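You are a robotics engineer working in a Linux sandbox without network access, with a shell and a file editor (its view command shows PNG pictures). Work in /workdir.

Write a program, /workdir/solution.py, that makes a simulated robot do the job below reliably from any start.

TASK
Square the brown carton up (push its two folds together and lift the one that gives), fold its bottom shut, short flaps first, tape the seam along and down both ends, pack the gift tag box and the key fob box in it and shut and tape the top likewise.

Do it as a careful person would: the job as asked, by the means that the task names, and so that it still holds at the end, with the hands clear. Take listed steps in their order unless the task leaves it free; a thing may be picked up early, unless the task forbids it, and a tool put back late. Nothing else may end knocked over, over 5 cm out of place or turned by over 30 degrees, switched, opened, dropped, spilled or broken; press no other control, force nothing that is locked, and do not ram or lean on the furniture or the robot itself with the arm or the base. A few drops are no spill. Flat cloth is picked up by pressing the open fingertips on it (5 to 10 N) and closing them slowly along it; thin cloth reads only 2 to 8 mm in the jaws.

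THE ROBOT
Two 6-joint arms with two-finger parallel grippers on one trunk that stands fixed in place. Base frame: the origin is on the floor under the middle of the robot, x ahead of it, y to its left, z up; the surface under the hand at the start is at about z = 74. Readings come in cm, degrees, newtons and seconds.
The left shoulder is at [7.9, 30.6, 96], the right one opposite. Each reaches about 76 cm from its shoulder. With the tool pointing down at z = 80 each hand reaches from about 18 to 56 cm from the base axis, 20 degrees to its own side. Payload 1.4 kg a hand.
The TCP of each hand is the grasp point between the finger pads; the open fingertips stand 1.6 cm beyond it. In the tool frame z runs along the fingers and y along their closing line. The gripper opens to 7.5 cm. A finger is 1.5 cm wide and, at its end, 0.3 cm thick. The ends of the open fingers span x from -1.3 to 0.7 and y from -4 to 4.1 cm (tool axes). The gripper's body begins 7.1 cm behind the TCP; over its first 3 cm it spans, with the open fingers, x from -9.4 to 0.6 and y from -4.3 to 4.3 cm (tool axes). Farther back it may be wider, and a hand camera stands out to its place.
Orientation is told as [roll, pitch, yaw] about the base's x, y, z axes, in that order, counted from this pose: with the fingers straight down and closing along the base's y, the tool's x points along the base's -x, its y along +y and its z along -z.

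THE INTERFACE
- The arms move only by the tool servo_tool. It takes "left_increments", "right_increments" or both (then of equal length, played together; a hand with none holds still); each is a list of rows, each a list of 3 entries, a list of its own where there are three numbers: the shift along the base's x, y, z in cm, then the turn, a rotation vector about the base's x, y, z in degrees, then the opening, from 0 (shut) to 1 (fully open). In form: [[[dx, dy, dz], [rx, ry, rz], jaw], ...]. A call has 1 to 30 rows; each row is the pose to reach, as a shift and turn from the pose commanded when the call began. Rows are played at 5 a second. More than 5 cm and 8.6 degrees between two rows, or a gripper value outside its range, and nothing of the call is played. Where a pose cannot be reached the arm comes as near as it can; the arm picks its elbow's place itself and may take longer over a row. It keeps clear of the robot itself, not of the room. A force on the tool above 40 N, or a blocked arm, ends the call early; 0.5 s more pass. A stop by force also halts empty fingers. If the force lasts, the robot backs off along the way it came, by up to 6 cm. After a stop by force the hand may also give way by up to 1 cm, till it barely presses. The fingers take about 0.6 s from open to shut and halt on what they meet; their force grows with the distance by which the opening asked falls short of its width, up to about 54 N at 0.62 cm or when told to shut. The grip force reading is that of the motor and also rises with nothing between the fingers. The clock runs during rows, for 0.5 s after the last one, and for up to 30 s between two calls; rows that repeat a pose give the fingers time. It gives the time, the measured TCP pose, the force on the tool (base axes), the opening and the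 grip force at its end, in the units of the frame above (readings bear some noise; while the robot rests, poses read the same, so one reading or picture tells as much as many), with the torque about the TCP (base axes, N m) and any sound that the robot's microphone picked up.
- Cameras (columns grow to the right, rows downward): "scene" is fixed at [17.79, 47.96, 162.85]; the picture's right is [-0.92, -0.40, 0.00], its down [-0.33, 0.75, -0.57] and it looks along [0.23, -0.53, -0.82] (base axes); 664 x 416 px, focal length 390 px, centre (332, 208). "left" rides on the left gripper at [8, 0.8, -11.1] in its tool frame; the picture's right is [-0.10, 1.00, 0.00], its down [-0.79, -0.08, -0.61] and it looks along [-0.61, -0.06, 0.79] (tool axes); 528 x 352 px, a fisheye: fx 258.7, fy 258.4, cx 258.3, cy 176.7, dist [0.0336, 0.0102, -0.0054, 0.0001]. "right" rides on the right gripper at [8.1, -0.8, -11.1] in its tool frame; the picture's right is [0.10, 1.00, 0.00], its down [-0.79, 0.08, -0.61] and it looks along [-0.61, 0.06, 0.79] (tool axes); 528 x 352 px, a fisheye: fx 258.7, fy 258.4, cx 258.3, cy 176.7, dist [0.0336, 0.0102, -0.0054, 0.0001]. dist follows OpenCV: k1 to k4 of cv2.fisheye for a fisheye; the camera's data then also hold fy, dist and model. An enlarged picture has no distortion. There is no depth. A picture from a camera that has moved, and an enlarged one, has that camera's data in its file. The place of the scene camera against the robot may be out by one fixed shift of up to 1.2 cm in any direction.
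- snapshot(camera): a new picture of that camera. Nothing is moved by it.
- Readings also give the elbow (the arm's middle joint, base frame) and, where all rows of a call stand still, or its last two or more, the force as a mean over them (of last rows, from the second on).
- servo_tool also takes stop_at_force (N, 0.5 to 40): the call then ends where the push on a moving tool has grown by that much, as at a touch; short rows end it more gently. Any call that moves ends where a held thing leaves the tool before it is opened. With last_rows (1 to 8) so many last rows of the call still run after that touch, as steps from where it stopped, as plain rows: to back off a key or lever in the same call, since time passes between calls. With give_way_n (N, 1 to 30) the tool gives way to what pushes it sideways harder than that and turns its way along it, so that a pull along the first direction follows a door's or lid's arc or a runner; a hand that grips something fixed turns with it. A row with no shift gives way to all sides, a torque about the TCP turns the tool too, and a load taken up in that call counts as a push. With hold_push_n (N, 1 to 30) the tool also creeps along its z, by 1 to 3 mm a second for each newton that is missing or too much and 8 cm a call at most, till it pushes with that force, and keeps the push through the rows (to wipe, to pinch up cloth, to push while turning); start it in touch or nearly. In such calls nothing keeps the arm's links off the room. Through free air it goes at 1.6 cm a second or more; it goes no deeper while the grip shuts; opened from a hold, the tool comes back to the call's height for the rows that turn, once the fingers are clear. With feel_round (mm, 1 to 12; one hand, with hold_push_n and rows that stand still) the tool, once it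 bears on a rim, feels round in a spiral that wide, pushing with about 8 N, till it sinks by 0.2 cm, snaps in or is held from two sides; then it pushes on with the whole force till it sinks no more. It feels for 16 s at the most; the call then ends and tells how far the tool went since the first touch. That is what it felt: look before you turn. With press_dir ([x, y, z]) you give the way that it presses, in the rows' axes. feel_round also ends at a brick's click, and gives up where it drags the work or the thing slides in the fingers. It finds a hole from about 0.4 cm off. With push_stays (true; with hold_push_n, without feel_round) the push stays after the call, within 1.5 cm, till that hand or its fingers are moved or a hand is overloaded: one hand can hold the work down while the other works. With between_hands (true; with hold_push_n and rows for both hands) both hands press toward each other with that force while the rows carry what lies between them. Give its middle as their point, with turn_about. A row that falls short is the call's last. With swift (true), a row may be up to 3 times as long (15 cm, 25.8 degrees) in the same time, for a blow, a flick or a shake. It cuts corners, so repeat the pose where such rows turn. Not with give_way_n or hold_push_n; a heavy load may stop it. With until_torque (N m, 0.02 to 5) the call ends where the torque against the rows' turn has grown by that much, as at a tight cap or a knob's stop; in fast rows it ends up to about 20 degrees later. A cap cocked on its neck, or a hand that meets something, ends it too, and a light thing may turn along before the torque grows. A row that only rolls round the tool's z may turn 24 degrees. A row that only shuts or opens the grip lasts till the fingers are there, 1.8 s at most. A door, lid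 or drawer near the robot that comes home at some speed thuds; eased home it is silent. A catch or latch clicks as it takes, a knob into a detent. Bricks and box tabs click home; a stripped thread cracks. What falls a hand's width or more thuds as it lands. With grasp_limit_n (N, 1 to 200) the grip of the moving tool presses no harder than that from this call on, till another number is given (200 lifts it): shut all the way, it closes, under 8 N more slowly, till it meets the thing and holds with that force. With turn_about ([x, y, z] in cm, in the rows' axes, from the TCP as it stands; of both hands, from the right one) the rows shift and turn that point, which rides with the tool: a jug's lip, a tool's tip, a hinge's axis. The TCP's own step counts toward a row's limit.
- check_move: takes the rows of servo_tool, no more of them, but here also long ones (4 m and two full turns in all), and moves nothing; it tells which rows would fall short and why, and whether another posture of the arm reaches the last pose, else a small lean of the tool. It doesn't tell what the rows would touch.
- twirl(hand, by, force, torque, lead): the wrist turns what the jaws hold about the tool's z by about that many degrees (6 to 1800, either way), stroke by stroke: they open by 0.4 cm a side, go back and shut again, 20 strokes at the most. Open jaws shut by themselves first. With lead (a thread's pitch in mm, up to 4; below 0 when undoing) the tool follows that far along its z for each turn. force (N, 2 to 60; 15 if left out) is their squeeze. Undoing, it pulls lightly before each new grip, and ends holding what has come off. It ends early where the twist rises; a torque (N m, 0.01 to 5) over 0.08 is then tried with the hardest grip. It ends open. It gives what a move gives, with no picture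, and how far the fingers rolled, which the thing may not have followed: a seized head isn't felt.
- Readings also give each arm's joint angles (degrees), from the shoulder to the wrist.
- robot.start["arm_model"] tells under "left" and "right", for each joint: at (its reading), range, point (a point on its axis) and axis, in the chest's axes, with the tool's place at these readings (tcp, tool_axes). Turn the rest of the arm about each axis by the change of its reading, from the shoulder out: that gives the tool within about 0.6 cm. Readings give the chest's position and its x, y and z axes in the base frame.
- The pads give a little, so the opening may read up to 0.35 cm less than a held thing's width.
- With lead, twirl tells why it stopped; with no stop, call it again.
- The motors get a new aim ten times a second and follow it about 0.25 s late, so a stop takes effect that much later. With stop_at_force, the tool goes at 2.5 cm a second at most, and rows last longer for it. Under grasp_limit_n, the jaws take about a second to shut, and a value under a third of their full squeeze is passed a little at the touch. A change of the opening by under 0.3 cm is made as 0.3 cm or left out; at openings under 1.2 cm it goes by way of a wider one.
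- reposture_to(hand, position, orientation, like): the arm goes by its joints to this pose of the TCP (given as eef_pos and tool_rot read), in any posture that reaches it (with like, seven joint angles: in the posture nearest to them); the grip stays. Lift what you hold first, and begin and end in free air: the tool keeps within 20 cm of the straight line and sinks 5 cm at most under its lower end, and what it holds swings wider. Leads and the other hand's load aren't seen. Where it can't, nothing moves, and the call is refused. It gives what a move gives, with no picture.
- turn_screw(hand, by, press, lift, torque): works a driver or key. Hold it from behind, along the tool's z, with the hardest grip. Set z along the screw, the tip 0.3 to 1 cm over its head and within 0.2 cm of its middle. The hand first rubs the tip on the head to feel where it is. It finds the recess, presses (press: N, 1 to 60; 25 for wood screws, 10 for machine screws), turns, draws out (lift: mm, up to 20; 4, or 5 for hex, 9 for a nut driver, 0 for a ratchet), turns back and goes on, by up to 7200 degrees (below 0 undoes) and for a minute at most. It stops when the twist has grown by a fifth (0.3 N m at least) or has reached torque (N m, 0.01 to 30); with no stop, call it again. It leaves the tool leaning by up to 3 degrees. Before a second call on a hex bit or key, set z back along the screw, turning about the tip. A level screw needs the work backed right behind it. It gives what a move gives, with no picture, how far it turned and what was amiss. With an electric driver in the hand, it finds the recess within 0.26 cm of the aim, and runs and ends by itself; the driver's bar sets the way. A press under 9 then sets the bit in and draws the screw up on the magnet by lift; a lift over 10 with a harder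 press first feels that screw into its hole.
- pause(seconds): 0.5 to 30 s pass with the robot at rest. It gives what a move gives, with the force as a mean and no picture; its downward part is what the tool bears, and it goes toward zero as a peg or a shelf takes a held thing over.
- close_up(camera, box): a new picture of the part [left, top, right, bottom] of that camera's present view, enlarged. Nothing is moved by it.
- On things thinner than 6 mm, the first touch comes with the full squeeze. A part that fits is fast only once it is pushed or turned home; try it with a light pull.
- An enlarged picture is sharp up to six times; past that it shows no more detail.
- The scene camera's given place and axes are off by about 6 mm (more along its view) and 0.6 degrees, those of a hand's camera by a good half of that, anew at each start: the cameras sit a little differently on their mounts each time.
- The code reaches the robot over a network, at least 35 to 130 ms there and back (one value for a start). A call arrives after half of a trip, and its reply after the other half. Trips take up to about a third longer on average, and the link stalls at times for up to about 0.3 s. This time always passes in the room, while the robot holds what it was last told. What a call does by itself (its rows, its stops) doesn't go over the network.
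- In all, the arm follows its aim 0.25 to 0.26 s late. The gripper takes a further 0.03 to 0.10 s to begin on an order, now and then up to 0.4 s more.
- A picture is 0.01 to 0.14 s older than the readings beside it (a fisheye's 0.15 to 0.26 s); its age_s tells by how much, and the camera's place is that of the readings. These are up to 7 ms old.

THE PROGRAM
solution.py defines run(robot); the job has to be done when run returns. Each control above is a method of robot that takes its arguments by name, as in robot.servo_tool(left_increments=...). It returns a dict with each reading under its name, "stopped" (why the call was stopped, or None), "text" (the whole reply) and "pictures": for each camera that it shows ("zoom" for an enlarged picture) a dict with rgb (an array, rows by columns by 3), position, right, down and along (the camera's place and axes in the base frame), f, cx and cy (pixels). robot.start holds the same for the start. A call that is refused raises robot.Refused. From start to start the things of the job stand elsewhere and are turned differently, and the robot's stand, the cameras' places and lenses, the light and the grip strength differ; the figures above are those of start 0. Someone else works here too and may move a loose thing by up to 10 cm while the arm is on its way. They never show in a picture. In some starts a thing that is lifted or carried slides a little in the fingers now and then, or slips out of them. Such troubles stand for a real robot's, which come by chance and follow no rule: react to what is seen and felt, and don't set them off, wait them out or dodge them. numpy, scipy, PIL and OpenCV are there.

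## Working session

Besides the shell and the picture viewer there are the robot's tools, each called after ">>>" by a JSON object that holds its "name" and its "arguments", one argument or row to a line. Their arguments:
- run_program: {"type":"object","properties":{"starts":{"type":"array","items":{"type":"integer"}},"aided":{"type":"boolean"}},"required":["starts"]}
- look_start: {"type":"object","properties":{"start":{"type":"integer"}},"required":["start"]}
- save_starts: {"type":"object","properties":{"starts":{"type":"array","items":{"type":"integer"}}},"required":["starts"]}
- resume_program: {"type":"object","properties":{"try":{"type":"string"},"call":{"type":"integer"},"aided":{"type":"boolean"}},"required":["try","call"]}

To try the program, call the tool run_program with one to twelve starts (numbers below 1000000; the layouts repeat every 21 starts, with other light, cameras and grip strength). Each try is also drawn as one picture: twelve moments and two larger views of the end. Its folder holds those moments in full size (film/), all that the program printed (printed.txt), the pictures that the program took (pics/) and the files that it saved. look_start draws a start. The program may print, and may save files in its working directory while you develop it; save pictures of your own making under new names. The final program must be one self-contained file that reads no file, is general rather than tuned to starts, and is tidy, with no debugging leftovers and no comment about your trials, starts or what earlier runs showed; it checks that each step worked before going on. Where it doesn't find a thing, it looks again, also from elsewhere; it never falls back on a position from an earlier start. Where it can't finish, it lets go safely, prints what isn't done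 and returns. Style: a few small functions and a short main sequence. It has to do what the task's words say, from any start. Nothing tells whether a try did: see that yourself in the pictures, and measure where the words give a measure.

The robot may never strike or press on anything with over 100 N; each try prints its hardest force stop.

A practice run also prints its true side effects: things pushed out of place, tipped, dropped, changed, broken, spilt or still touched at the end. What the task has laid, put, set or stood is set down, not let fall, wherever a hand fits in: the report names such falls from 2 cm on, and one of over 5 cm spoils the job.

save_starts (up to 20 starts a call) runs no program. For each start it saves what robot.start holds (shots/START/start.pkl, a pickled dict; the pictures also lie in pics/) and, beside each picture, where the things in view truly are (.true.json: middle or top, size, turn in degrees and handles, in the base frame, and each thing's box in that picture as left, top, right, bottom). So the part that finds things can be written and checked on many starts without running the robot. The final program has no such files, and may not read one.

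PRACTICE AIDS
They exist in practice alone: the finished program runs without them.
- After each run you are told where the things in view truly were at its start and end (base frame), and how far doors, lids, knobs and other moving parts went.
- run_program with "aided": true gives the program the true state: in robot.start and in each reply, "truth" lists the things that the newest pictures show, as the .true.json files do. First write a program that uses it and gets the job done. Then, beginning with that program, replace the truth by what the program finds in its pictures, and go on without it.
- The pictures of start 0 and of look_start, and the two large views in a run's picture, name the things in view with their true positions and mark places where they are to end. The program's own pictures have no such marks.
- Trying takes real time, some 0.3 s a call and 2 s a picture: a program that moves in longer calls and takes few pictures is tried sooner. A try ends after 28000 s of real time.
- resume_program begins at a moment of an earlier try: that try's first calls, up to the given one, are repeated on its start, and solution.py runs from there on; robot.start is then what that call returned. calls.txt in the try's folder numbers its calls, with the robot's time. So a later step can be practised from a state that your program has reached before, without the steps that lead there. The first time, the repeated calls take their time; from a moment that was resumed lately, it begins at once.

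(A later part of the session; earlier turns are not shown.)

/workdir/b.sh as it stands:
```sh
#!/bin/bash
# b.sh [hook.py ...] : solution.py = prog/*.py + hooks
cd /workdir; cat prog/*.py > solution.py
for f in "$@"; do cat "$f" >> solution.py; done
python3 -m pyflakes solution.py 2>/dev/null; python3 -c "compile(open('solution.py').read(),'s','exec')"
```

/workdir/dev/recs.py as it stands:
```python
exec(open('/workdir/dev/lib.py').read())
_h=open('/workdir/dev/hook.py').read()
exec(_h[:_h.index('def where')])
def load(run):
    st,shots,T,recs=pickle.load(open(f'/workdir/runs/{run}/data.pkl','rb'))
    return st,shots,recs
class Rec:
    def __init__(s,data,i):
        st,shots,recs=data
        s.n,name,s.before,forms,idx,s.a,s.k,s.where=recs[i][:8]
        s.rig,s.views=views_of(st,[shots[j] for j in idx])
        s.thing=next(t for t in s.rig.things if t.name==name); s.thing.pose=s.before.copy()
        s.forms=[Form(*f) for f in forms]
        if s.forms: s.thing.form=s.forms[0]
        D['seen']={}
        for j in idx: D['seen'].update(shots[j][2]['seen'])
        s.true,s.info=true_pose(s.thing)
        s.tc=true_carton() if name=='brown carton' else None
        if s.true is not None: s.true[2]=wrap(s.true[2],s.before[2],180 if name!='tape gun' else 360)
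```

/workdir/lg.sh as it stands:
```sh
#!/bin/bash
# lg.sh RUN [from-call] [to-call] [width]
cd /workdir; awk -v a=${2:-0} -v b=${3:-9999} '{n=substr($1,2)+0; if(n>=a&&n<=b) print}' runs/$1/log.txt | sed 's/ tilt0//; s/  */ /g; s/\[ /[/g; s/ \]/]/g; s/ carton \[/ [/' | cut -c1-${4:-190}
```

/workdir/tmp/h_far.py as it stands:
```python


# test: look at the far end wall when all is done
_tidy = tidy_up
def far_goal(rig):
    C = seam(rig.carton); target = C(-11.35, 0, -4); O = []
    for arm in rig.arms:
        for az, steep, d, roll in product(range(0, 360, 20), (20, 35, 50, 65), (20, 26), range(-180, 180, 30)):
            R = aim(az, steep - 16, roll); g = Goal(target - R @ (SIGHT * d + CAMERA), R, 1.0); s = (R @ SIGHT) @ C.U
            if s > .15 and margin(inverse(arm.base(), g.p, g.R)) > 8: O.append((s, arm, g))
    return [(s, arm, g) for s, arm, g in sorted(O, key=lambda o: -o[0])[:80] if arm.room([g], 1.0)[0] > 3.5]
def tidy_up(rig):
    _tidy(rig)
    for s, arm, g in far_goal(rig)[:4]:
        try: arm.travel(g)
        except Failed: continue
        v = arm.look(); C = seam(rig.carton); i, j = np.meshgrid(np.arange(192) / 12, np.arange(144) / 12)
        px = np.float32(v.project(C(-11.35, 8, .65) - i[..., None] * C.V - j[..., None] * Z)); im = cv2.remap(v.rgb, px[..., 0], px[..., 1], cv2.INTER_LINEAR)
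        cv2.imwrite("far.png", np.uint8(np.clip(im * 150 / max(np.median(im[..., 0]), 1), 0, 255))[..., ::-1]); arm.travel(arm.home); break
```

```bash
cd /workdir && ./lg.sh 135_start110; cat prog/c_see.py
```

```text
[197 0s] ===== turn
[203 354s] confirm<centre #0 205/0.67 d0.3 ly66,0,0,0 [38.6 -4.3 -88.2] err [-0.2 -0.4 -0.] z81.1 th64 
[204 360s] centre l miss[-0.1 -0.1 -0.2] r miss[-0.1 0.1 0.2] [41.2 -2.2 -87.8] z81.8 th81 
[210 369s] find<turn_to #1 232/0.73 d1.1 ly81,0,0,0 [41.1 -2.4 -88.3] err [-0.1 -0.2 -0.5] z81.8 th81 
[216 378s] confirm<tumble #2 211/0.56 d0.2 ly80,0,0,0 [41.1 -2.2 -86.1] err [-0.1 -0. 1.7] z81.8 th81 
[217 382s] tumble l miss[-0.4 -0.4 0.6] r miss[0.1 0.1 0.3] [41.6 -2.5 -86.6] z81.9 th88 
[218 388s] tumble l miss[-0.1 -0.4 0.2] r miss[-0.1 -0.1 -0.1] [41.8 -1.1 -89.1] z87.6 tilt5 th88 
[219 391s] tumble l miss[0. -0. 0.1] r miss[-0.2 0.1 -0.2] [41.9 -1. -87.6] z86.6 th88 
[220 392s] tumble l miss[-0.1 -0.1 -0.2] r miss[-0.1 0. -0.2] [41.9 -1. -87.6] z86.6 th88 
[226 399s] find<turn_to #3 264/0.86 d0.6 st87,-2,0,-4 [41.9 -1. 92.5] err [0. 0. 0.1] z86.6 th88 
[226 399s] Done.


# ---------------------------------------------------------------- seeing

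LENS, PICTURE = np.array([[260, 0, 400], [0, 260, 260], [0, 0, 1.0]]), (800, 360)
CAMERA, SIGHT = vec(8, 0, -11.1), vec(-sin(16), 0, cos(16))  # in the tool frame; the sight line clears the fingers

Colour = namedtuple("Colour", "hue span faint full tint")  # faint and full are saturations; the tint marks edges
COLOURS = {"brown": Colour(32, 11, .2, .27, X - Z), "green": Colour(155, 42, .22, .36, Y - X),
           "red": Colour(-8, 22, .2, .55, X - Y), "blue": Colour(215, 12, .36, .46, Z - X)}
ERROR_SIZES = np.repeat([.7, 2.5, .3, .25, .4], 3)
Edges = namedtuple("Edges", "view weights pixels normals sizes sought")
Fit = namedtuple("Fit", "count share overlap pose form")


def camera_axes(picture):
    return from_rotvec(to_rotvec(np.column_stack([picture[axis] for axis in ("right", "down", "along")])))


def sample(image, pixels, order=1):
    return map_coordinates(image, [pixels[..., 1], pixels[..., 0]], order=order)


def cover(outlines):
    mask = np.zeros(PICTURE[::-1], np.uint8)
    for pixels in outlines:
        cv2.fillConvexPoly(mask, cv2.convexHull(np.int32(pixels * 8)), 1, shift=3)
    return mask


def colour_cast(rgb, free):
    """The logarithm of the colour that the nearly grey pixels have."""
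    plain, cast = np.log(rgb[(free > 0) & (rgb.max(2) < 250) & (rgb.min(2) > 50)][::9]), np.zeros(3)
    for spread in (.5, .25, .15):
        grey = plain[np.ptp(plain - cast, axis=1) < spread]
        cast = grey.mean(0) if len(grey) > 200 else cast
    return cast - cast.mean()


def pale_card(rgb):
    """Daylight makes card look nearly grey, but it stays a little yellower than grey things."""
    red, green, blue = cv2.split(cv2.GaussianBlur(rgb, (0, 0), 1.5))
    yellower = 1 - (.56 * red + .44 * blue) / np.maximum(green, 1)
    return np.where((green > 120) & (red > blue) & (yellower < .06), np.clip(yellower / .012 - 1, -1, 1), -1)


def evidence(rgb, colour):
    """How much each pixel speaks for the colour, from -1 to 1; all but brown things carry pale labels."""
    hue, saturation, _ = cv2.split(cv2.cvtColor(rgb, cv2.COLOR_RGB2HSV))
    depth = np.clip((saturation - colour.faint) / (colour.full - colour.faint), -1, 1)
    own = np.where(np.abs(wrap(hue - colour.hue)) < colour.span, depth, -1)
    if colour is COLOURS["brown"]:
        return np.maximum(own, pale_card(rgb))
    patches = cv2.findContours(np.uint8(own > .1), cv2.RETR_EXTERNAL, cv2.CHAIN_APPROX_SIMPLE)[0]
    return np.maximum(own, np.where(cover(patches), .3, -1))


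class View:
    """A hand camera's picture with the lens's bending taken out and the robot's own parts blanked."""

    def __init__(self, arm, picture):
        self.arm, self.q = arm, arm.read()
        lens = np.array([[picture["f"], 0, picture["cx"] - .5], [0, picture["fy"], picture["cy"] - .5], [0, 0, 1]])
        maps = cv2.fisheye.initUndistortRectifyMap(lens, vec(*picture["dist"]), np.eye(3), LENS, PICTURE, cv2.CV_32F)
        rgb = cv2.remap(cv2.GaussianBlur(np.float32(picture["rgb"]), (0, 0), .6), *maps, cv2.INTER_LINEAR)
        (p, R), (centres, radii) = arm.pose(), arm.other.spheres(arm.other.joints()[None], arm.other.jaw)
        parts = [p + part @ R.T for part in hand_parts(arm.gap() / OPENING)[:2]]
        parts += [centre + Solid.CUBE * (radius + 1.5) for centre, radius in zip(centres[0], radii)]
        blank = cover(self.project(part) for part in parts if self.local(part)[:, 2].min() > 1) | (rgb.max(2) < 4)
        self.free = 1 - cv2.dilate(blank, np.ones((11, 11)))
        arm.casts.append(colour_cast(rgb, self.free))
        self.rgb = np.float32(rgb / np.exp(np.median(arm.casts, axis=0)))
        self.evidence = {name: evidence(self.rgb, colour) * self.free for name, colour in COLOURS.items()}
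        self.tint = {name: self.rgb @ np.float32(colour.tint) for name, colour in COLOURS.items()}

    def local(self, points, errors=None):
        errors = self.arm.errors if errors is None else errors
        (p, R, _, _), (place, axes) = forward(self.arm.base(errors), self.q + errors[:6]), self.arm.mount
        return (points - p - R @ (place + errors[9:12])) @ (R @ from_rotvec(errors[12:]) @ axes)

    def project(self, points, errors=None):
        seen = self.local(points, errors) @ LENS.T
        return seen[..., :2] / np.maximum(seen[..., 2:], 1)


def shown(thing, pose=None, form=None):
    return thing.solids(pose, form)[thing.coloured]


def corners_of(solids):
    return np.vstack([solid.corners() for solid in solids])


def outline(view, solids):
    """Points along the silhouette, as weights of the corners, with their pixels and outward normals."""
    corners = corners_of(solids)
    pixels, picks, local = view.project(corners), np.eye(len(corners)), view.local(corners)
    hulls, weights, normals, first = [], [], [], 0
    for solid in solids:
        own = first + np.arange(len(solid.corners()))
        first += len(own)
        if solid.half[2] < CARD:  # a card's cut edges are dark: only its nearer face shows its colour
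            own = min(own[::2], own[1::2], key=lambda face: length(local[face].mean(0)))
        hulls.append(own[cv2.convexHull(np.float32(pixels[own]), returnPoints=False)[:, 0]])
        for a, b in zip(hulls[-1], np.roll(hulls[-1], -1)):
            count = min(int(length(pixels[b] - pixels[a]) / 5 + .5), 30)
            shares = (np.arange(count)[:, None] + .5) / max(count, 1)
            weights.append(picks[a] * (1 - shares) + picks[b] * shares)
            normals.append(np.tile(unit(pixels[b] - pixels[a])[::-1] * vec(1, -1), (count, 1)))
    weights, normals = np.vstack(weights), np.vstack(normals)
    body, pixels = cover(pixels[hull] for hull in hulls), view.project(weights @ corners)
    outside = np.max([sample(body, pixels + normals * reach, 0) for reach in (3, 7)], axis=0)
    seen = sample(view.free, pixels, 0) * sample(body, pixels - 3 * normals, 0) > outside
    return weights[seen], pixels[seen], normals[seen]


def match(view, colour, solids, window):
    """Where the picture has the colour's edge, within a window across the silhouette that widens nearby."""
    weights, pixels, normals = outline(view, solids)
    sizes = np.clip(30 / view.local(weights @ corners_of(solids))[:, 2], 1, 2)
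    steps = np.arange(-2 * window - 3, 2 * window + 3.1, .5)

    def across(image, shift, order=1):
        return sample(image, pixels[:, None] + normals[:, None] * (steps + shift)[:, None], order)
    tint = view.tint[colour]
    drop = across(tint, -1.5) - across(tint, 1.5)
    likely = drop * (across(tint, 3) < .6 * across(tint, -3)) * (across(view.evidence[colour], -3, 0) > 0)
    likely *= across(view.free, 3, 0) * (np.abs(steps) <= window * sizes[:, None])
    peak = likely.max(1, keepdims=True)
    crest = np.maximum(drop - .6 * peak, 1e-9) * (np.abs(steps - steps[likely.argmax(1), None]) < 3)
    pixels, found = pixels + normals * (crest @ steps / crest.sum(1))[:, None], peak[:, 0] > 4
    return Edges(view, weights[found], pixels[found], normals[found], sizes[found], len(pixels))


def misfit(edges, corners, errors=None):
    return ((edges.view.project(edges.weights @ corners, errors) - edges.pixels) * edges.normals).sum(1) / edges.sizes


def overlap(views, colour, solids):
    """How many pixels within the silhouette have the colour, less those that haven't."""
    return sum((view.evidence[colour] * cover(view.project(s.corners()) for s in solids)).sum() for view in views)


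def rough_poses(thing, form, views, spans):
    """The likeliest poses on a grid about the believed one: those where most of the thing has its colour."""
    def colourfulness(poses):
        points = inner @ rot(Z, -poses[:, 2]) + (poses * vec(1, 1, 0))[:, None]
        return sum(sample(view.evidence[thing.colour], view.project(points), 0).sum(1) for view in views)
    solids, spans = shown(thing, NONE, form), np.minimum(spans, 180)
    inner = np.vstack([s.centre + (s.corners() - s.centre) * share for s in solids for share in (.8, .4)])
    inner = inner[np.random.default_rng(0).permutation(len(inner))[:64]]
    grid = [np.arange(-(span // step), span // step + 1) * step for span, step in zip(spans, (1.2, 1.2, 7))]
    offsets = np.array(list(product(*grid)))
    poses = thing.pose + offsets
    score = np.concatenate([colourfulness(part) for part in np.array_split(poses, len(grid[0]))])
    score = score - length(offsets / spans)
    for _ in range(4):
        best = poses[score.argmax()]
        yield best
        score[length((poses - best) / vec(4, 4, 25)) < 1] = -np.inf


def refine(thing, form, views, start):
    """Fits the pose, and how the form is bent, to the edges in the pictures."""
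    def misfits(x):
        corners = corners_of(shown(thing, x[:3], form.bent(x[3:])))
        return np.concatenate([misfit(e, corners) for e in edges])

    def residuals(x):
        tamed = np.arctan(misfits(x) * 2 / window) * window / 2
        return np.r_[tamed * 3 / np.sqrt(len(tamed) + 15), (x - prior) / sizes]
    x = prior = np.r_[start, 0, 0, 0, 0]
    sizes = vec(1, 1, 3, 1, 1, 1, 1)
    for window in (16, 10, 6, 4):
        edges = [match(view, thing.colour, shown(thing, x[:3], form.bent(x[3:])), window) for view in views]
        x = least_squares(residuals, x, x_scale=sizes, max_nfev=6).x
    count, pose, form = (np.abs(misfits(x)) < 2.5).sum(), x[:3], form.bent(x[3:])
    share = count / max(sum(e.sought for e in edges), 1)
    return Fit(count, share, overlap(views, thing.colour, shown(thing, pose, form)), pose, form)


def worth(fit):
    return fit.overlap * (1 + fit.share)


def best_fit(thing, form, views, spans):
    fits = [refine(thing, form, views, thing.pose)]
    for pose in rough_poses(thing, form, views, spans):
        if not any(near(pose, fit.pose, 2, 8, thing.period) and fit.share > .5 for fit in fits):
            fits.append(refine(thing, form, views, pose))
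        if max(fits, key=worth).share > .7:
            break
    return max(fits, key=worth)


def recognise(thing, views, forms=(), spans=(11, 11, 35)):
    """Updates the thing's pose, and which of the forms it has, and tells whether the pictures show it."""
    fit = max((best_fit(thing, form, views, spans) for form in forms or [thing.form]), key=worth)
    found = fit.count >= 15 and fit.share >= .45 and fit.overlap > 0
    if found:
        thing.pose, thing.form = fit.pose, fit.form
    return found


def viewpoints(arm, thing):
    """Free postures from which the hand's camera has the thing above the fingers."""
    target, goals = thing.middle(), []
    distances = (38, 46) if target[2] > TABLE + 6 else (27, 35, 45)
    for azimuth, steep, distance, roll in product(range(-120, 121, 15), (10, 25, 40, 55), distances, (-30, 0, 30)):
        R = aim(azimuth, steep - 16, roll)
        goals.append(Goal(target - R @ (SIGHT * distance + CAMERA), R, 1.0))
    options = [(inverse(arm.base(), goal.p, goal.R), goal) for goal in goals]
    options = [(q, goal) for q, goal in options if margin(q) > 8 and q[2] > 55]
    free = arm.clearance(np.array([q for q, _ in options]), 1.0) > 4.5 if options else []
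    return [option for option, ok in zip(options, free) if ok]


def survey(arm, thing):
    """Pictures of the thing: from the nearest place, then from postures that differ as much as they can."""
    taken = []
    while options := viewpoints(arm, thing):
        q, goal = (max(options, key=lambda option: length(option[0] - taken).min()) if taken else
                   min(options, key=lambda option: length(option[0] - arm.joints())))
        taken.append(q)
        arm.travel(goal)
        yield arm.look()


def find(thing, arms, forms=(), spans=(11, 11, 35)):
    """Looks for the thing about its believed place; if it isn't there, looks again, more widely and from elsewhere."""
    surveys, views, found = [survey(arm, thing) for arm in arms], [], False
    for wider in (1, 1.4, 1.8, 1.8):
        pose, views = thing.pose, views[-len(arms):] + [view for pictures in surveys for view in islice(pictures, 1)]
        if views and recognise(thing, views, forms, vec(*spans) * wider):
            found = True
            if near(thing.pose, pose, 5, 30):
                break
    check(found, f"the {thing.name} isn't to be seen")
    return views


def confirm(thing, arms):
    """Looks from where the hands are, just before they touch the thing, as it may have been moved, and tells
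    where it seems to be. This close view is overruled where better ones have since found it in the same place."""
    pose, form, doubted = thing.pose, thing.form, thing.doubted
    found = recognise(thing, [arm.look() for arm in arms])
    seen, thing.pose, thing.form = thing.pose, pose, form
    if found and near(seen, pose, 2.1, 11):
        return seen
    thing.doubted = pose
    check(near(doubted, pose, 1.5, 5), f"the {thing.name} may have been moved")
    return pose


def calibrate(rig, count):
    """Fits the errors of both arms and their cameras, and the flat carton's pose, to many pictures of it."""
    def residuals(x):
        corners, errors = corners_of(shown(carton, x[:3])), dict(zip(rig.arms, x[3:].reshape(2, -1)))
        return np.concatenate([misfit(e, corners, errors[e.view.arm]) * .4 for e in edges] + [x[3:] / sizes[3:]])
    carton, views, sizes = rig.carton, [], np.r_[1, 1, 2, ERROR_SIZES, ERROR_SIZES]
    for arm in rig.arms:
        arm.other.travel(arm.other.home)
        views += [arm.other.look(), *islice(survey(arm, carton), count)]
    poses = [next(rough_poses(carton, FLAT, [view], (11, 11, 21))) for view in views]
    for window in (20, 16, 8, 4, 3):
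        edges = [match(view, carton.colour, shown(carton, pose), window) for view, pose in zip(views, poses)]
        x = least_squares(residuals, np.r_[carton.pose, rig.left.errors, rig.right.errors], loss="soft_l1",
                          f_scale=window / 10, x_scale=sizes, max_nfev=8).x
        carton.pose, (rig.left.errors, rig.right.errors) = x[:3], x[3:].reshape(2, -1)
        poses = [carton.pose] * len(views)
    return (np.abs(residuals(x)[:-30]) < .6).sum() / max(sum(e.sought for e in edges), 1)
```

```bash
cd /workdir && ./b.sh dev/hook.py tmp/h_far.py
```

```text
(no output)
```

>>> {"name": "run_program", "arguments": {
  "starts": [126,127,128,129,130,131,132,133,134],
  "aided": true
}}

```text
start 126: the program ran to its end; ended at 1119 s after 598 calls; force stops 0; side effects: none; picture: runs/136_start126/film.png
truly, at the start (base frame, cm): brown carton middle [45.4, -25.7, 74.2], turned -101.0 degrees; gift tag box middle [63.6, -5.3, 77.7], turned -51.0 degrees; brown carton inside top [41.1, -24.9, 81.8], turned -101.0 degrees; key fob box middle [57.7, 8.7, 77.0], turned 59.0 degrees; brown carton left bottom flap middle [37.8, -20.6, 74.8], turned to 0.0 degrees (shut 90.0, open 0.0); brown carton front bottom flap middle [36.7, -24.0, 74.2], turned to 0.0 degrees (shut 90.0, open 0.0); brown carton back bottom flap middle [33.8, -38.7, 75.1], turned to 0.0 degrees (shut 90.0, open 0.0); brown carton left wall middle [46.1, -22.3, 74.8], turned to 2.0 degrees (shut 90.0, open 0.0); brown carton back wall middle [42.5, -40.4, 75.1], turned to 178.0 degrees (shut 90.0, open 0.0); brown carton left top flap middle [54.5, -24.0, 74.8], turned to 0.0 degrees (shut 90.0, open 0.0); brown carton front top flap middle [54.2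, -27.5, 74.2], turned to 0.0 degrees (shut 90.0, open 0.0); brown carton back top flap middle [51.2, -42.2, 75.1], turned to 0.0 degrees (shut 90.0, open 0.0)
truly, at the end (base frame, cm): brown carton middle [42.5, -9.9, 79.2], turned 161.0 degrees; brown carton front top flap middle [43.7, -6.3, 84.3], turned to 90.1 degrees (shut 90.0, open 0.0); brown carton right top flap middle [37.9, -0.2, 83.6], turned to 95.4 degrees (shut 90.0, open 0.0); brown carton right wall middle [34.3, 1.0, 79.2], turned to 89.2 degrees (shut 90.0, open 0.0); brown carton back top flap middle [46.0, 1.1, 84.3], turned to 90.3 degrees (shut 90.0, open 0.0); brown carton left top flap middle [51.8, -5.0, 83.9], turned to 90.0 degrees (shut 90.0, open 0.0); brown carton back wall middle [47.3, 4.7, 79.2], turned to 90.8 degrees (shut 90.0, open 0.0)
truly, parts that move: brown carton left bottom flap turns from 90 (shut) to 0 (open) degrees: 0 at the start, 0 to 167.9 on the way, 89.7 at the end; brown carton front bottom flap turns from 90 (shut) to 0 (open) degrees: 0 at the start, 0 to 90.4 on the way, 90 at the end; brown carton back bottom flap turns from 90 (shut) to 0 (open) degrees: 0 at the start, -2.2 to 90.5 on the way, 90 at the end; brown carton left wall turns from 90 (shut) to 0 (open) degrees: 2 at the start, 2 to 135 on the way, 89.2 at the end; brown carton back wall turns from 90 (shut) to 0 (open) degrees: 178 at the start, 45 to 178 on the way, 90.8 at the end; brown carton left top flap turns from 90 (shut) to 0 (open) degrees: 0 at the start, 0 to 98.3 on the way, 90 at the end; brown carton front top flap turns from 90 (shut) to 0 (open) degrees: 0 at the start, -1 to 90.3 on the way, 90.1 at the end; brown carton back top flap turns from 90 (shut) to 0 (open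) degrees: 0 at the start, -1.4 to 90.4 on the way, 90.3 at the end
[368] Trouble: the brown carton may have been moved
[598] Done.

start 127: the program ran to its end; ended at 1177 s after 627 calls; force stops 0; side effects: none; picture: runs/136_start127/film.png
truly, at the start (base frame, cm): brown carton middle [44.4, -16.6, 74.2], turned -104.0 degrees; gift tag box middle [51.8, 1.7, 77.7], turned 69.0 degrees; brown carton inside top [40.1, -15.5, 81.8], turned -104.0 degrees; key fob box middle [52.6, 12.9, 77.0], turned -109.0 degrees; brown carton back bottom flap middle [32.2, -29.0, 75.1], turned to 0.0 degrees (shut 90.0, open 0.0); brown carton front bottom flap middle [35.8, -14.5, 74.2], turned to 0.0 degrees (shut 90.0, open 0.0); brown carton left bottom flap middle [37.0, -11.1, 74.8], turned to 0.0 degrees (shut 90.0, open 0.0); brown carton back wall middle [40.8, -31.1, 75.1], turned to 178.0 degrees (shut 90.0, open 0.0); brown carton left wall middle [45.2, -13.1, 74.8], turned to 2.0 degrees (shut 90.0, open 0.0); brown carton back top flap middle [49.5, -33.2, 75.1], turned to 0.0 degrees (shut 90.0, open 0.0); brown carton front top flap middle [53.0, -18.7, 74.2], turned to 0.0 degrees (shut 90.0, open 0.0); brown carton left top flap middle [53.5, -15.2, 74.8], turned to 0.0 degrees (shut 90.0, open 0.0); blue tape gun middle [47.1, -56.3, 76.9], turned 0.0 degrees
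truly, at the end (base frame, cm): brown carton middle [42.3, -10.7, 79.2], turned 161.0 degrees; brown carton front top flap middle [43.6, -7.1, 84.3], turned to 90.2 degrees (shut 90.0, open 0.0); brown carton right top flap middle [37.8, -0.9, 83.6], turned to 95.3 degrees (shut 90.0, open 0.0); brown carton right wall middle [34.2, 0.3, 79.2], turned to 89.2 degrees (shut 90.0, open 0.0); brown carton back top flap middle [46.0, 0.3, 84.3], turned to 90.3 degrees (shut 90.0, open 0.0); brown carton left top flap middle [51.7, -5.9, 83.9], turned to 90.0 degrees (shut 90.0, open 0.0); brown carton back wall middle [47.2, 3.9, 79.2], turned to 90.8 degrees (shut 90.0, open 0.0)
truly, parts that move: brown carton back bottom flap turns from 90 (shut) to 0 (open) degrees: 0 at the start, -2.5 to 90.5 on the way, 90 at the end; brown carton front bottom flap turns from 90 (shut) to 0 (open) degrees: 0 at the start, 0 to 90.5 on the way, 90 at the end; brown carton left bottom flap turns from 90 (shut) to 0 (open) degrees: 0 at the start, 0 to 168.3 on the way, 89.7 at the end; brown carton back wall turns from 90 (shut) to 0 (open) degrees: 178 at the start, 45 to 178 on the way, 90.8 at the end; brown carton left wall turns from 90 (shut) to 0 (open) degrees: 2 at the start, 2 to 135 on the way, 89.2 at the end; brown carton back top flap turns from 90 (shut) to 0 (open) degrees: 0 at the start, -2.1 to 90.3 on the way, 90.3 at the end; brown carton front top flap turns from 90 (shut) to 0 (open) degrees: 0 at the start, -1.8 to 90.3 on the way, 90.2 at the end; brown carton left top flap turns from 90 (shut) to 0 (open) degrees: 0 at the start, 0 to 92 on the way, 90 at the end
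[250] Trouble: the brown carton may have been moved
[368] Trouble: the brown carton may have been moved
[510] Trouble: the brown carton may have been moved
[601] Trouble: stopped in row 7 (right hand): the held thing left the tool; the commanded pose is now the measured one
[627] Done.

start 128: the program ran to its end; ended at 1146 s after 598 calls; force stops 0; side effects: none; picture: runs/136_start128/film.png
truly, at the start (base frame, cm): brown carton middle [52.4, -11.4, 74.2], turned -90.0 degrees; gift tag box middle [65.0, 11.3, 77.7], turned -63.0 degrees; brown carton inside top [48.0, -11.4, 81.8], turned -90.0 degrees; key fob box middle [49.6, 19.3, 77.0], turned -171.0 degrees; brown carton front bottom flap middle [43.5, -11.3, 74.2], turned to 0.0 degrees (shut 90.0, open 0.0); brown carton left bottom flap middle [43.9, -7.8, 74.8], turned to 0.0 degrees (shut 90.0, open 0.0); brown carton back bottom flap middle [43.5, -26.3, 75.1], turned to 0.0 degrees (shut 90.0, open 0.0); brown carton left wall middle [52.4, -7.9, 74.8], turned to 2.0 degrees (shut 90.0, open 0.0); brown carton back wall middle [52.4, -26.4, 75.1], turned to 178.0 degrees (shut 90.0, open 0.0); brown carton left top flap middle [60.9, -7.9, 74.8], turned to 0.0 degrees (shut 90.0, open 0.0); brown carton front top flap middle [61.3, -11.4, 74.2], turned to 0.0 degrees (shut 90.0, open 0.0); brown carton back top flap middle [61.2, -26.4, 75.1], turned to 0.0 degrees (shut 90.0, open 0.0)
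truly, at the end (base frame, cm): brown carton middle [41.8, -10.2, 79.2], turned 159.0 degrees; brown carton front top flap middle [43.1, -6.7, 84.3], turned to 90.2 degrees (shut 90.0, open 0.0); brown carton right top flap middle [37.5, -0.4, 83.5], turned to 95.8 degrees (shut 90.0, open 0.0); brown carton right wall middle [33.9, 1.0, 79.2], turned to 89.3 degrees (shut 90.0, open 0.0); brown carton back top flap middle [45.7, 0.6, 84.3], turned to 90.3 degrees (shut 90.0, open 0.0); brown carton left top flap middle [51.3, -5.7, 83.9], turned to 90.0 degrees (shut 90.0, open 0.0); brown carton back wall middle [47.0, 4.2, 79.2], turned to 90.7 degrees (shut 90.0, open 0.0)
truly, parts that move: brown carton front bottom flap turns from 90 (shut) to 0 (open) degrees: 0 at the start, -0.2 to 90.4 on the way, 90 at the end; brown carton left bottom flap turns from 90 (shut) to 0 (open) degrees: 0 at the start, 0 to 168.2 on the way, 89.7 at the end; brown carton back bottom flap turns from 90 (shut) to 0 (open) degrees: 0 at the start, 0 to 90.5 on the way, 90 at the end; brown carton left wall turns from 90 (shut) to 0 (open) degrees: 2 at the start, 2 to 135 on the way, 89.3 at the end; brown carton back wall turns from 90 (shut) to 0 (open) degrees: 178 at the start, 45 to 178 on the way, 90.7 at the end; brown carton left top flap turns from 90 (shut) to 0 (open) degrees: 0 at the start, 0 to 97.2 on the way, 90 at the end; brown carton front top flap turns from 90 (shut) to 0 (open) degrees: 0 at the start, -1.7 to 90.3 on the way, 90.2 at the end; brown carton back top flap turns from 90 (shut) to 0 (open) degrees: 0 at the start, -2 to 90.3 on the way, 90.3 at the end
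[365] Trouble: the gift tag box isn't in the fingers
[395] Trouble: the brown carton may have been moved
[598] Done.

start 129: the program ran to its end; ended at 1263 s after 662 calls; force stops 0; side effects: none; picture: runs/136_start129/film.png
truly, at the start (base frame, cm): brown carton middle [48.5, -6.5, 74.2], turned -76.0 degrees; gift tag box middle [51.5, 14.9, 77.7], turned 88.0 degrees; brown carton inside top [44.2, -7.5, 81.8], turned -76.0 degrees; key fob box middle [45.7, 25.8, 77.0], turned -95.0 degrees; brown carton front bottom flap middle [39.9, -8.6, 74.2], turned to 0.0 degrees (shut 90.0, open 0.0); brown carton left bottom flap middle [39.4, -5.1, 74.8], turned to 0.0 degrees (shut 90.0, open 0.0); brown carton back bottom flap middle [43.4, -23.2, 75.1], turned to 0.0 degrees (shut 90.0, open 0.0); brown carton left wall middle [47.7, -3.1, 74.8], turned to 2.0 degrees (shut 90.0, open 0.0); brown carton back wall middle [52.0, -21.1, 75.1], turned to 178.0 degrees (shut 90.0, open 0.0); brown carton left top flap middle [55.9, -1.1, 74.8], turned to 0.0 degrees (shut 90.0, open 0.0); brown carton front top flap middle [57.1, -4.4, 74.2], turned to 0.0 degrees (shut 90.0, open 0.0); brown carton back top flap middle [60.7, -19.0, 75.1], turned to 0.0 degrees (shut 90.0, open 0.0); blue tape gun middle [54.3, -45.0, 76.9], turned 16.0 degrees
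truly, at the end (base frame, cm): brown carton middle [42.4, -9.8, 79.2], turned 159.0 degrees; brown carton front top flap middle [43.7, -6.2, 84.3], turned to 90.1 degrees (shut 90.0, open 0.0); brown carton right top flap middle [38.1, 0.1, 83.6], turned to 95.2 degrees (shut 90.0, open 0.0); brown carton right wall middle [34.5, 1.4, 79.2], turned to 89.1 degrees (shut 90.0, open 0.0); brown carton back top flap middle [46.3, 1.1, 84.3], turned to 90.3 degrees (shut 90.0, open 0.0); brown carton left top flap middle [51.9, -5.2, 83.9], turned to 90.0 degrees (shut 90.0, open 0.0); brown carton back wall middle [47.6, 4.6, 79.2], turned to 90.9 degrees (shut 90.0, open 0.0)
truly, parts that move: brown carton front bottom flap turns from 90 (shut) to 0 (open) degrees: 0 at the start, -0.9 to 90.5 on the way, 90 at the end; brown carton left bottom flap turns from 90 (shut) to 0 (open) degrees: 0 at the start, 0 to 167.7 on the way, 89.7 at the end; brown carton back bottom flap turns from 90 (shut) to 0 (open) degrees: 0 at the start, -2.2 to 90.5 on the way, 90 at the end; brown carton left wall turns from 90 (shut) to 0 (open) degrees: 2 at the start, 2 to 135 on the way, 89.1 at the end; brown carton back wall turns from 90 (shut) to 0 (open) degrees: 178 at the start, 45 to 178 on the way, 90.9 at the end; brown carton left top flap turns from 90 (shut) to 0 (open) degrees: 0 at the start, 0 to 94.6 on the way, 90 at the end; brown carton front top flap turns from 90 (shut) to 0 (open) degrees: 0 at the start, -0.9 to 90.3 on the way, 90.1 at the end; brown carton back top flap turns from 90 (shut) to 0 (open) degrees: 0 at the start, -1.1 to 90.3 on the way, 90.3 at the end
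[310] Trouble: stopped in row 24 (right hand): the held thing left the tool; the commanded pose is now the measured one
[431] Trouble: the brown carton may have been moved
[662] Done.

start 130: the program ran to its end; ended at 1122 s after 578 calls; force stops 0; side effects: none; picture: runs/136_start130/film.png
truly, at the start (base frame, cm): brown carton middle [46.0, -15.9, 74.2], turned -81.0 degrees; gift tag box middle [52.9, 2.1, 77.7], turned -98.0 degrees; brown carton inside top [41.6, -16.5, 81.8], turned -81.0 degrees; key fob box middle [57.4, 15.0, 77.0], turned 171.0 degrees; brown carton front bottom flap middle [37.2, -17.2, 74.2], turned to 0.0 degrees (shut 90.0, open 0.0); brown carton left bottom flap middle [37.1, -13.7, 74.8], turned to 0.0 degrees (shut 90.0, open 0.0); brown carton back bottom flap middle [39.5, -32.0, 75.1], turned to 0.0 degrees (shut 90.0, open 0.0); brown carton right bottom flap middle [40.4, -35.4, 74.4], turned to -0.0 degrees (shut 90.0, open 0.0); brown carton left wall middle [45.5, -12.4, 74.8], turned to 2.0 degrees (shut 90.0, open 0.0); brown carton back wall middle [48.2, -30.7, 75.1], turned to 178.0 degrees (shut 90.0, open 0.0); brown carton right wall middle [48.8, -34.2, 74.4], turned to 2.0 degrees (shut 90.0, open 0.0); brown carton left top flap middle [53.9, -11.1, 74.8], turned to 0.0 degrees (shut 90.0, open 0.0); brown carton front top flap middle [54.8, -14.5, 74.2], turned to 0.0 degrees (shut 90.0, open 0.0); brown carton back top flap middle [57.0, -29.3, 75.1], turned to 0.0 degrees (shut 90.0, open 0.0); brown carton right top flap middle [57.2, -32.9, 74.4], turned to -0.0 degrees (shut 90.0, open 0.0)
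truly, at the end (base frame, cm): brown carton middle [42.4, -10.3, 79.2], turned 160.0 degrees; brown carton front top flap middle [43.7, -6.7, 84.3], turned to 90.1 degrees (shut 90.0, open 0.0); brown carton right top flap middle [38.0, -0.5, 83.6], turned to 95.1 degrees (shut 90.0, open 0.0); brown carton right wall middle [34.4, 0.8, 79.2], turned to 89.2 degrees (shut 90.0, open 0.0); brown carton back top flap middle [46.1, 0.6, 84.3], turned to 90.3 degrees (shut 90.0, open 0.0); brown carton left top flap middle [51.8, -5.6, 83.9], turned to 90.0 degrees (shut 90.0, open 0.0); brown carton back wall middle [47.4, 4.2, 79.2], turned to 90.8 degrees (shut 90.0, open 0.0)
truly, parts that move: brown carton front bottom flap turns from 90 (shut) to 0 (open) degrees: 0 at the start, -0.8 to 90.4 on the way, 90 at the end; brown carton left bottom flap turns from 90 (shut) to 0 (open) degrees: 0 at the start, 0 to 166.9 on the way, 89.7 at the end; brown carton back bottom flap turns from 90 (shut) to 0 (open) degrees: 0 at the start, -1 to 90.5 on the way, 90 at the end; brown carton right bottom flap turns from 90 (shut) to 0 (open) degrees: -0 at the start, -0 to 167.7 on the way, 92.1 at the end; brown carton left wall turns from 90 (shut) to 0 (open) degrees: 2 at the start, 2 to 135 on the way, 89.2 at the end; brown carton back wall turns from 90 (shut) to 0 (open) degrees: 178 at the start, 45 to 178 on the way, 90.8 at the end; brown carton right wall turns from 90 (shut) to 0 (open) degrees: 2 at the start, 2 to 135 on the way, 89.2 at the end; brown carton left top flap turns from 90 (shut) to 0 (open) degrees: 0 at the start, 0 to 93.6 on the way, 90 at the end
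[349] Trouble: the brown carton may have been moved
[578] Done.

start 131: the program ran to its end; ended at 1115 s after 579 calls; force stops 0; side effects: none; picture: runs/136_start131/film.png
truly, at the start (base frame, cm): gift tag box middle [51.6, -2.6, 77.7], turned 21.0 degrees; brown carton inside top [52.7, -24.6, 81.8], turned -117.0 degrees; key fob box middle [54.5, 11.8, 77.0], turned -142.0 degrees; brown carton back bottom flap middle [42.0, -36.0, 75.1], turned to 0.0 degrees (shut 90.0, open 0.0); brown carton right bottom flap middle [40.8, -39.3, 74.4], turned to -0.0 degrees (shut 90.0, open 0.0); brown carton front bottom flap middle [48.8, -22.6, 74.2], turned to 0.0 degrees (shut 90.0, open 0.0); brown carton left bottom flap middle [50.7, -19.7, 74.8], turned to 0.0 degrees (shut 90.0, open 0.0); brown carton back wall middle [49.9, -40.0, 75.1], turned to 178.0 degrees (shut 90.0, open 0.0); brown carton left wall middle [58.3, -23.5, 74.8], turned to 2.0 degrees (shut 90.0, open 0.0); brown carton back top flap middle [57.9, -44.0, 75.1], turned to 0.0 degrees (shut 90.0, open 0.0); brown carton front top flap middle [64.6, -30.6, 74.2], turned to 0.0 degrees (shut 90.0, open 0.0); brown carton left top flap middle [65.9, -27.3, 74.8], turned to 0.0 degrees (shut 90.0, open 0.0)
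truly, at the end (base frame, cm): brown carton middle [42.6, -10.4, 79.2], turned 159.0 degrees; brown carton front top flap middle [44.0, -6.9, 84.3], turned to 90.1 degrees (shut 90.0, open 0.0); brown carton right top flap middle [38.4, -0.6, 83.6], turned to 95.1 degrees (shut 90.0, open 0.0); brown carton right wall middle [34.8, 0.8, 79.2], turned to 89.2 degrees (shut 90.0, open 0.0); brown carton back top flap middle [46.5, 0.4, 84.3], turned to 90.3 degrees (shut 90.0, open 0.0); brown carton back wall middle [47.9, 4.0, 79.2], turned to 90.8 degrees (shut 90.0, open 0.0)
truly, parts that move: brown carton back bottom flap turns from 90 (shut) to 0 (open) degrees: 0 at the start, -1.9 to 90.5 on the way, 90 at the end; brown carton right bottom flap turns from 90 (shut) to 0 (open) degrees: -0 at the start, -0 to 166.5 on the way, 91.4 at the end; brown carton front bottom flap turns from 90 (shut) to 0 (open) degrees: 0 at the start, -0.8 to 90.4 on the way, 90 at the end; brown carton left bottom flap turns from 90 (shut) to 0 (open) degrees: 0 at the start, 0 to 166.8 on the way, 89.7 at the end; brown carton back wall turns from 90 (shut) to 0 (open) degrees: 178 at the start, 45 to 178 on the way, 90.8 at the end; brown carton left wall turns from 90 (shut) to 0 (open) degrees: 2 at the start, 2 to 135 on the way, 89.2 at the end; brown carton back top flap turns from 90 (shut) to 0 (open) degrees: 0 at the start, -1.5 to 90.4 on the way, 90.3 at the end; brown carton front top flap turns from 90 (shut) to 0 (open) degrees: 0 at the start, -0.8 to 90.3 on the way, 90.1 at the end
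[420] Trouble: the key fob box may have been moved
[579] Done.

start 132: the program ran to its end; ended at 1029 s after 551 calls; force stops 0; side effects: none; picture: runs/136_start132/film.png
truly, at the start (base frame, cm): brown carton middle [51.2, -11.2, 74.2], turned -90.0 degrees; gift tag box middle [60.7, 9.0, 77.7], turned -160.0 degrees; brown carton inside top [46.7, -11.2, 81.8], turned -90.0 degrees; key fob box middle [51.6, 20.3, 77.0], turned -180.0 degrees; brown carton front bottom flap middle [42.3, -11.2, 74.2], turned to 0.0 degrees (shut 90.0, open 0.0); brown carton left bottom flap middle [42.7, -7.7, 74.8], turned to 0.0 degrees (shut 90.0, open 0.0); brown carton back bottom flap middle [42.3, -26.2, 75.1], turned to 0.0 degrees (shut 90.0, open 0.0); brown carton right bottom flap middle [42.7, -29.7, 74.4], turned to -0.0 degrees (shut 90.0, open 0.0); brown carton left wall middle [51.2, -7.7, 74.8], turned to 2.0 degrees (shut 90.0, open 0.0); brown carton back wall middle [51.2, -26.2, 75.1], turned to 178.0 degrees (shut 90.0, open 0.0); brown carton right wall middle [51.2, -29.7, 74.4], turned to 2.0 degrees (shut 90.0, open 0.0); brown carton left top flap middle [59.7, -7.7, 74.8], turned to 0.0 degrees (shut 90.0, open 0.0); brown carton front top flap middle [60.1, -11.2, 74.2], turned to 0.0 degrees (shut 90.0, open 0.0); brown carton back top flap middle [60.1, -26.2, 75.1], turned to 0.0 degrees (shut 90.0, open 0.0); brown carton right top flap middle [59.7, -29.7, 74.4], turned to -0.0 degrees (shut 90.0, open 0.0)
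truly, at the end (base frame, cm): brown carton middle [42.0, -9.7, 79.2], turned 159.0 degrees; brown carton front top flap middle [43.4, -6.1, 84.3], turned to 90.1 degrees (shut 90.0, open 0.0); brown carton right top flap middle [37.8, 0.2, 83.6], turned to 95.4 degrees (shut 90.0, open 0.0); brown carton right wall middle [34.2, 1.5, 79.2], turned to 89.2 degrees (shut 90.0, open 0.0); brown carton back top flap middle [46.0, 1.1, 84.3], turned to 90.3 degrees (shut 90.0, open 0.0); brown carton left top flap middle [51.5, -5.2, 83.9], turned to 90.0 degrees (shut 90.0, open 0.0); brown carton back wall middle [47.4, 4.7, 79.2], turned to 90.8 degrees (shut 90.0, open 0.0)
truly, parts that move: brown carton front bottom flap turns from 90 (shut) to 0 (open) degrees: 0 at the start, -0.9 to 90.4 on the way, 90 at the end; brown carton left bottom flap turns from 90 (shut) to 0 (open) degrees: 0 at the start, 0 to 167.8 on the way, 89.7 at the end; brown carton back bottom flap turns from 90 (shut) to 0 (open) degrees: 0 at the start, -3.6 to 90.5 on the way, 90 at the end; brown carton right bottom flap turns from 90 (shut) to 0 (open) degrees: -0 at the start, -0 to 166.9 on the way, 91.4 at the end; brown carton left wall turns from 90 (shut) to 0 (open) degrees: 2 at the start, 2 to 135 on the way, 89.2 at the end; brown carton back wall turns from 90 (shut) to 0 (open) degrees: 178 at the start, 45 to 178 on the way, 90.8 at the end; brown carton right wall turns from 90 (shut) to 0 (open) degrees: 2 at the start, 2 to 135 on the way, 89.2 at the end; brown carton left top flap turns from 90 (shut) to 0 (open) degrees: 0 at the start, 0 to 97.4 on the way, 90 at the end
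[551] Done.

start 133: the program ran to its end; ended at 1088 s after 585 calls; force stops 0; side effects: none; picture: runs/136_start133/film.png
truly, at the start (base frame, cm): brown carton middle [53.6, -9.2, 74.2], turned -95.0 degrees; gift tag box middle [53.3, 11.4, 77.7], turned -111.0 degrees; brown carton inside top [49.1, -8.8, 81.8], turned -95.0 degrees; key fob box middle [44.0, 24.4, 77.0], turned 152.0 degrees; blue tape gun middle [49.0, -44.9, 76.9], turned -18.0 degrees; brown carton right bottom flap middle [43.6, -26.9, 74.4], turned to -0.0 degrees (shut 90.0, open 0.0); brown carton back bottom flap middle [43.5, -23.4, 75.1], turned to 0.0 degrees (shut 90.0, open 0.0); brown carton right wall middle [52.1, -27.6, 74.4], turned to 2.0 degrees (shut 90.0, open 0.0); brown carton back wall middle [52.4, -24.1, 75.1], turned to 178.0 degrees (shut 90.0, open 0.0)
truly, at the end (base frame, cm): brown carton middle [41.9, -11.1, 79.2], turned 161.0 degrees; brown carton front top flap middle [43.2, -7.5, 84.3], turned to 90.2 degrees (shut 90.0, open 0.0); brown carton right top flap middle [37.4, -1.4, 83.6], turned to 95.4 degrees (shut 90.0, open 0.0); brown carton right wall middle [33.8, -0.1, 79.2], turned to 89.2 degrees (shut 90.0, open 0.0); brown carton back top flap middle [45.6, -0.1, 84.3], turned to 90.3 degrees (shut 90.0, open 0.0); brown carton left top flap middle [51.3, -6.3, 83.9], turned to 90.0 degrees (shut 90.0, open 0.0); brown carton back wall middle [46.8, 3.5, 79.2], turned to 90.8 degrees (shut 90.0, open 0.0)
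truly, parts that move: brown carton right bottom flap turns from 90 (shut) to 0 (open) degrees: -0 at the start, -0 to 167.7 on the way, 91.2 at the end; brown carton back bottom flap turns from 90 (shut) to 0 (open) degrees: 0 at the start, -1.6 to 90.5 on the way, 90 at the end; brown carton right wall turns from 90 (shut) to 0 (open) degrees: 2 at the start, 2 to 135 on the way, 89.2 at the end; brown carton back wall turns from 90 (shut) to 0 (open) degrees: 178 at the start, 45 to 178 on the way, 90.8 at the end; brown carton front bottom flap turns from 90 (shut) to 0 (open) degrees: 0 at the start, -0.5 to 90.4 on the way, 90 at the end; brown carton left bottom flap turns from 90 (shut) to 0 (open) degrees: 0 at the start, 0 to 167.7 on the way, 89.7 at the end; brown carton left wall turns from 90 (shut) to 0 (open) degrees: 2 at the start, 2 to 135 on the way, 89.2 at the end; brown carton left top flap turns from 90 (shut) to 0 (open) degrees: 0 at the start, 0 to 97.1 on the way, 90 at the end
[585] Done.

start 134: the program ran to its end; ended at 1282 s after 690 calls; force stops 0; side effects: none; picture: runs/136_start134/film.png
truly, at the start (base frame, cm): brown carton middle [55.9, -33.8, 74.2], turned -107.0 degrees; gift tag box middle [62.0, -7.2, 77.7], turned -52.0 degrees; brown carton inside top [51.6, -32.5, 81.8], turned -107.0 degrees; key fob box middle [50.9, 6.1, 77.0], turned 172.0 degrees; brown carton front bottom flap middle [47.4, -31.2, 74.2], turned to 0.0 degrees (shut 90.0, open 0.0); brown carton left bottom flap middle [48.8, -27.9, 74.8], turned to 0.0 degrees (shut 90.0, open 0.0); brown carton back bottom flap middle [43.0, -45.5, 75.1], turned to 0.0 degrees (shut 90.0, open 0.0); brown carton right bottom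 flap middle [42.3, -49.0, 74.4], turned to -0.0 degrees (shut 90.0, open 0.0); brown carton left wall middle [56.9, -30.5, 74.8], turned to 2.0 degrees (shut 90.0, open 0.0); brown carton back wall middle [51.4, -48.1, 75.1], turned to 178.0 degrees (shut 90.0, open 0.0); brown carton left top flap middle [65.0, -33.0, 74.8], turned to 0.0 degrees (shut 90.0, open 0.0); brown carton front top flap middle [64.4, -36.4, 74.2], turned to 0.0 degrees (shut 90.0, open 0.0); brown carton back top flap middle [59.9, -50.8, 75.1], turned to 0.0 degrees (shut 90.0, open 0.0)
truly, at the end (base frame, cm): brown carton middle [41.7, -10.0, 79.2], turned 158.0 degrees; brown carton front top flap middle [43.1, -6.4, 84.3], turned to 90.1 degrees (shut 90.0, open 0.0); brown carton right top flap middle [37.6, 0.0, 83.6], turned to 95.1 degrees (shut 90.0, open 0.0); brown carton right wall middle [34.0, 1.3, 79.2], turned to 89.2 degrees (shut 90.0, open 0.0); brown carton back top flap middle [45.7, 0.8, 84.3], turned to 90.3 degrees (shut 90.0, open 0.0); brown carton left top flap middle [51.2, -5.6, 83.9], turned to 90.0 degrees (shut 90.0, open 0.0); brown carton back wall middle [47.2, 4.4, 79.2], turned to 90.8 degrees (shut 90.0, open 0.0)
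truly, parts that move: brown carton front bottom flap turns from 90 (shut) to 0 (open) degrees: 0 at the start, -1.4 to 90.4 on the way, 90 at the end; brown carton left bottom flap turns from 90 (shut) to 0 (open) degrees: 0 at the start, 0 to 167 on the way, 89.7 at the end; brown carton back bottom flap turns from 90 (shut) to 0 (open) degrees: 0 at the start, -0.4 to 90.5 on the way, 90 at the end; brown carton right bottom flap turns from 90 (shut) to 0 (open) degrees: -0 at the start, -0 to 167.6 on the way, 92.2 at the end; brown carton left wall turns from 90 (shut) to 0 (open) degrees: 2 at the start, 2 to 135 on the way, 89.2 at the end; brown carton back wall turns from 90 (shut) to 0 (open) degrees: 178 at the start, 45 to 178 on the way, 90.8 at the end; brown carton left top flap turns from 90 (shut) to 0 (open) degrees: 0 at the start, 0 to 98.4 on the way, 90 at the end; brown carton front top flap turns from 90 (shut) to 0 (open) degrees: 0 at the start, -0.9 to 90.3 on the way, 90.1 at the end
[396] Trouble: the gift tag box isn't in the fingers
[409] Trouble: the gift tag box may have been moved
[569] Trouble: the tape gun has slid in the fingers
[604] Trouble: the tape gun has slid in the fingers
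[690] Done.
```

```bash
cd /workdir && for r in 136_start126 136_start127 136_start128 136_start129 136_start130 136_start131 136_start134 134_start122 134_start120; do echo "== $r"; grep -B1 -A1 "Trouble: the.*\(moved\|isn't in\)" runs/$r/log.txt | sed 's/ tilt0//; s/  */ /g; s/\[ /[/g; s/ \]/]/g; s/ carton \[/ [/; s/ z[0-9.]* th.*//' | cut -c1-135 | grep -v "^--" | grep -v Trouble.*moved; done; python3 dev/ends.py 136_start{126,127,128,129,130,131,132,133,134}
```

```text
== 136_start126
[368 669s] NOT FOUND confirm<tumble #34 102/0.44 d0.0 on90,89,90,98 [43.6 -2.2 176.7] err [-0.1 -0.1 -0.5] z85.4 tilt3 th87 FB90 BB90 L
[376 680s] find<turn_to #35 266/0.80 d0.1 on90,88,88,98 [43.6 -2.2 177.7] err [-0.1 -0.1 0.4] z85.4 tilt3 th87 FB90 BB90 LB94
== 136_start127
[250 424s] NOT FOUND confirm<take_flap #21 119/0.43 d0.0 st90,40,3,97 [51.6 -19.2 96.6] err [0.2 -0.4 -0.4]
[258 435s] find<fold_near_flap #22 236/0.87 d0.2 st87,43,4,98 [51.8 -19.1 96.6] err [0.3 -0.3 -0.4]
[368 666s] NOT FOUND confirm<tumble #34 81/0.36 d0.0 on90,89,89,98 [44.2 -2.1 176.3] err [0.2 -0.1 -0.7] z85.4 tilt3 th87 FB90 BB90 LB9
[376 677s] find<turn_to #35 220/0.66 d0.3 on89,87,89,98 [44.1 -2.4 176.7] err [0.1 -0.5 -0.2] z85.4 tilt3 th87 FB90 BB90 LB94
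[510 925s] NOT FOUND confirm<take_flap #52 96/0.41 d0.0 st93,39,2,97 [50.7 -20.2 95.3] err [0.1 -0.4 -0.8]
[518 936s] find<fold_near_flap #53 353/0.92 d0.1 st93,42,3,97 [50.8 -20.2 95.1] err [0.1 -0.4 -1.]
== 136_start128
[364 678s] MOVED gift tag box [61.2 12. -11.] [67.9 6.1 -11.] take<relocate
[365 682s] Trouble: the gift tag box isn't in the fingers
[370 689s] find<relocate #36 54/0.93 d8.7 tag [68.1 6.8 -13.6] err [0.1 0.5 -1.6] z77.7
[395 728s] confirm<take_flap #41 134/0.64 d5.7 st93,-1,5,9 [39.8 0. 207.1] err [1.7 0.7 1.]
[403 738s] find<place_carton #42 203/0.81 d6.7 st93,-1,3,0 [38.5 -0.6 207.4] err [0.4 0.1 1.3]
== 136_start129
[431 813s] NOT FOUND confirm<tumble #42 109/0.45 d0.0 on90,89,89,98 [43.9 -2. 179.] err [-0. 0.3 -0.7] z85.4 tilt3 th87 FB90 BB90 LB94
[439 824s] find<turn_to #43 258/0.77 d0.1 on90,87,87,98 [43.8 -2. 179.5] err [-0.1 0.3 -0.1] z85.4 tilt3 th87 FB90 BB90 LB94
== 136_start130
[349 657s] NOT FOUND confirm<tumble #31 104/0.42 d0.0 on90,89,89,98 [43.8 -2.1 177.2] err [-0.1 0.3 -0.7] z85.3 tilt3 th87 FB90 RB94 BB
[357 668s] find<turn_to #32 287/0.86 d0.1 on90,87,87,98 [43.8 -2. 177.9] err [-0.1 0.4 -0.] z85.3 tilt3 th87 FB90 RB94 BB90 LB94
== 136_start131
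[420 778s] confirm<take #42 73/1.00 d0.7 fob [60.3 21.6 -10.9] err [0.2 -0. 1.1] z77.0
[425 784s] find<relocate #43 74/1.00 d0.9 fob [60.3 21.4 -10.9] err [0.2 -0.2 1.1] z77.0
== 136_start134
[395 721s] MOVED gift tag box [60. 12.6 -13.] [55.8 16.1 -14.] take<relocate
[396 726s] Trouble: the gift tag box isn't in the fingers
[401 732s] find<relocate #41 67/0.96 d5.1 tag [56.2 16.3 -16.] err [-0.2 0.2 0.] z77.7
[409 744s] NOT FOUND confirm<take #43 5/0.16 d0.0 tag [56.3 16.3 -15.7] err [-0.1 0.2 0.3] z77.7
[414 750s] find<relocate #44 73/0.88 d0.2 tag [56.1 16.4 -16.] err [-0.3 0.3 0.] z77.7
== 134_start122
[423 788s] MOVED key fob box [60.6 21.7 -11.] [54.3 20.9 -10.] take<relocate
[424 793s] Trouble: the key fob box isn't in the fingers
[429 799s] find<relocate #44 64/0.96 d6.5 fob [53.5 21.6 171.2] err [-0.4 0.3 -0.8] z77.0
== 134_start120
[372 700s] confirm<take #35 39/1.00 d8.9 tag [52.4 13.9 -10.9] err [0.2 0.4 0.1] z77.7
[377 706s] find<relocate #36 61/1.00 d9.0 tag [52.3 14. -11.8] err [0.1 0.5 -0.8] z77.7
```

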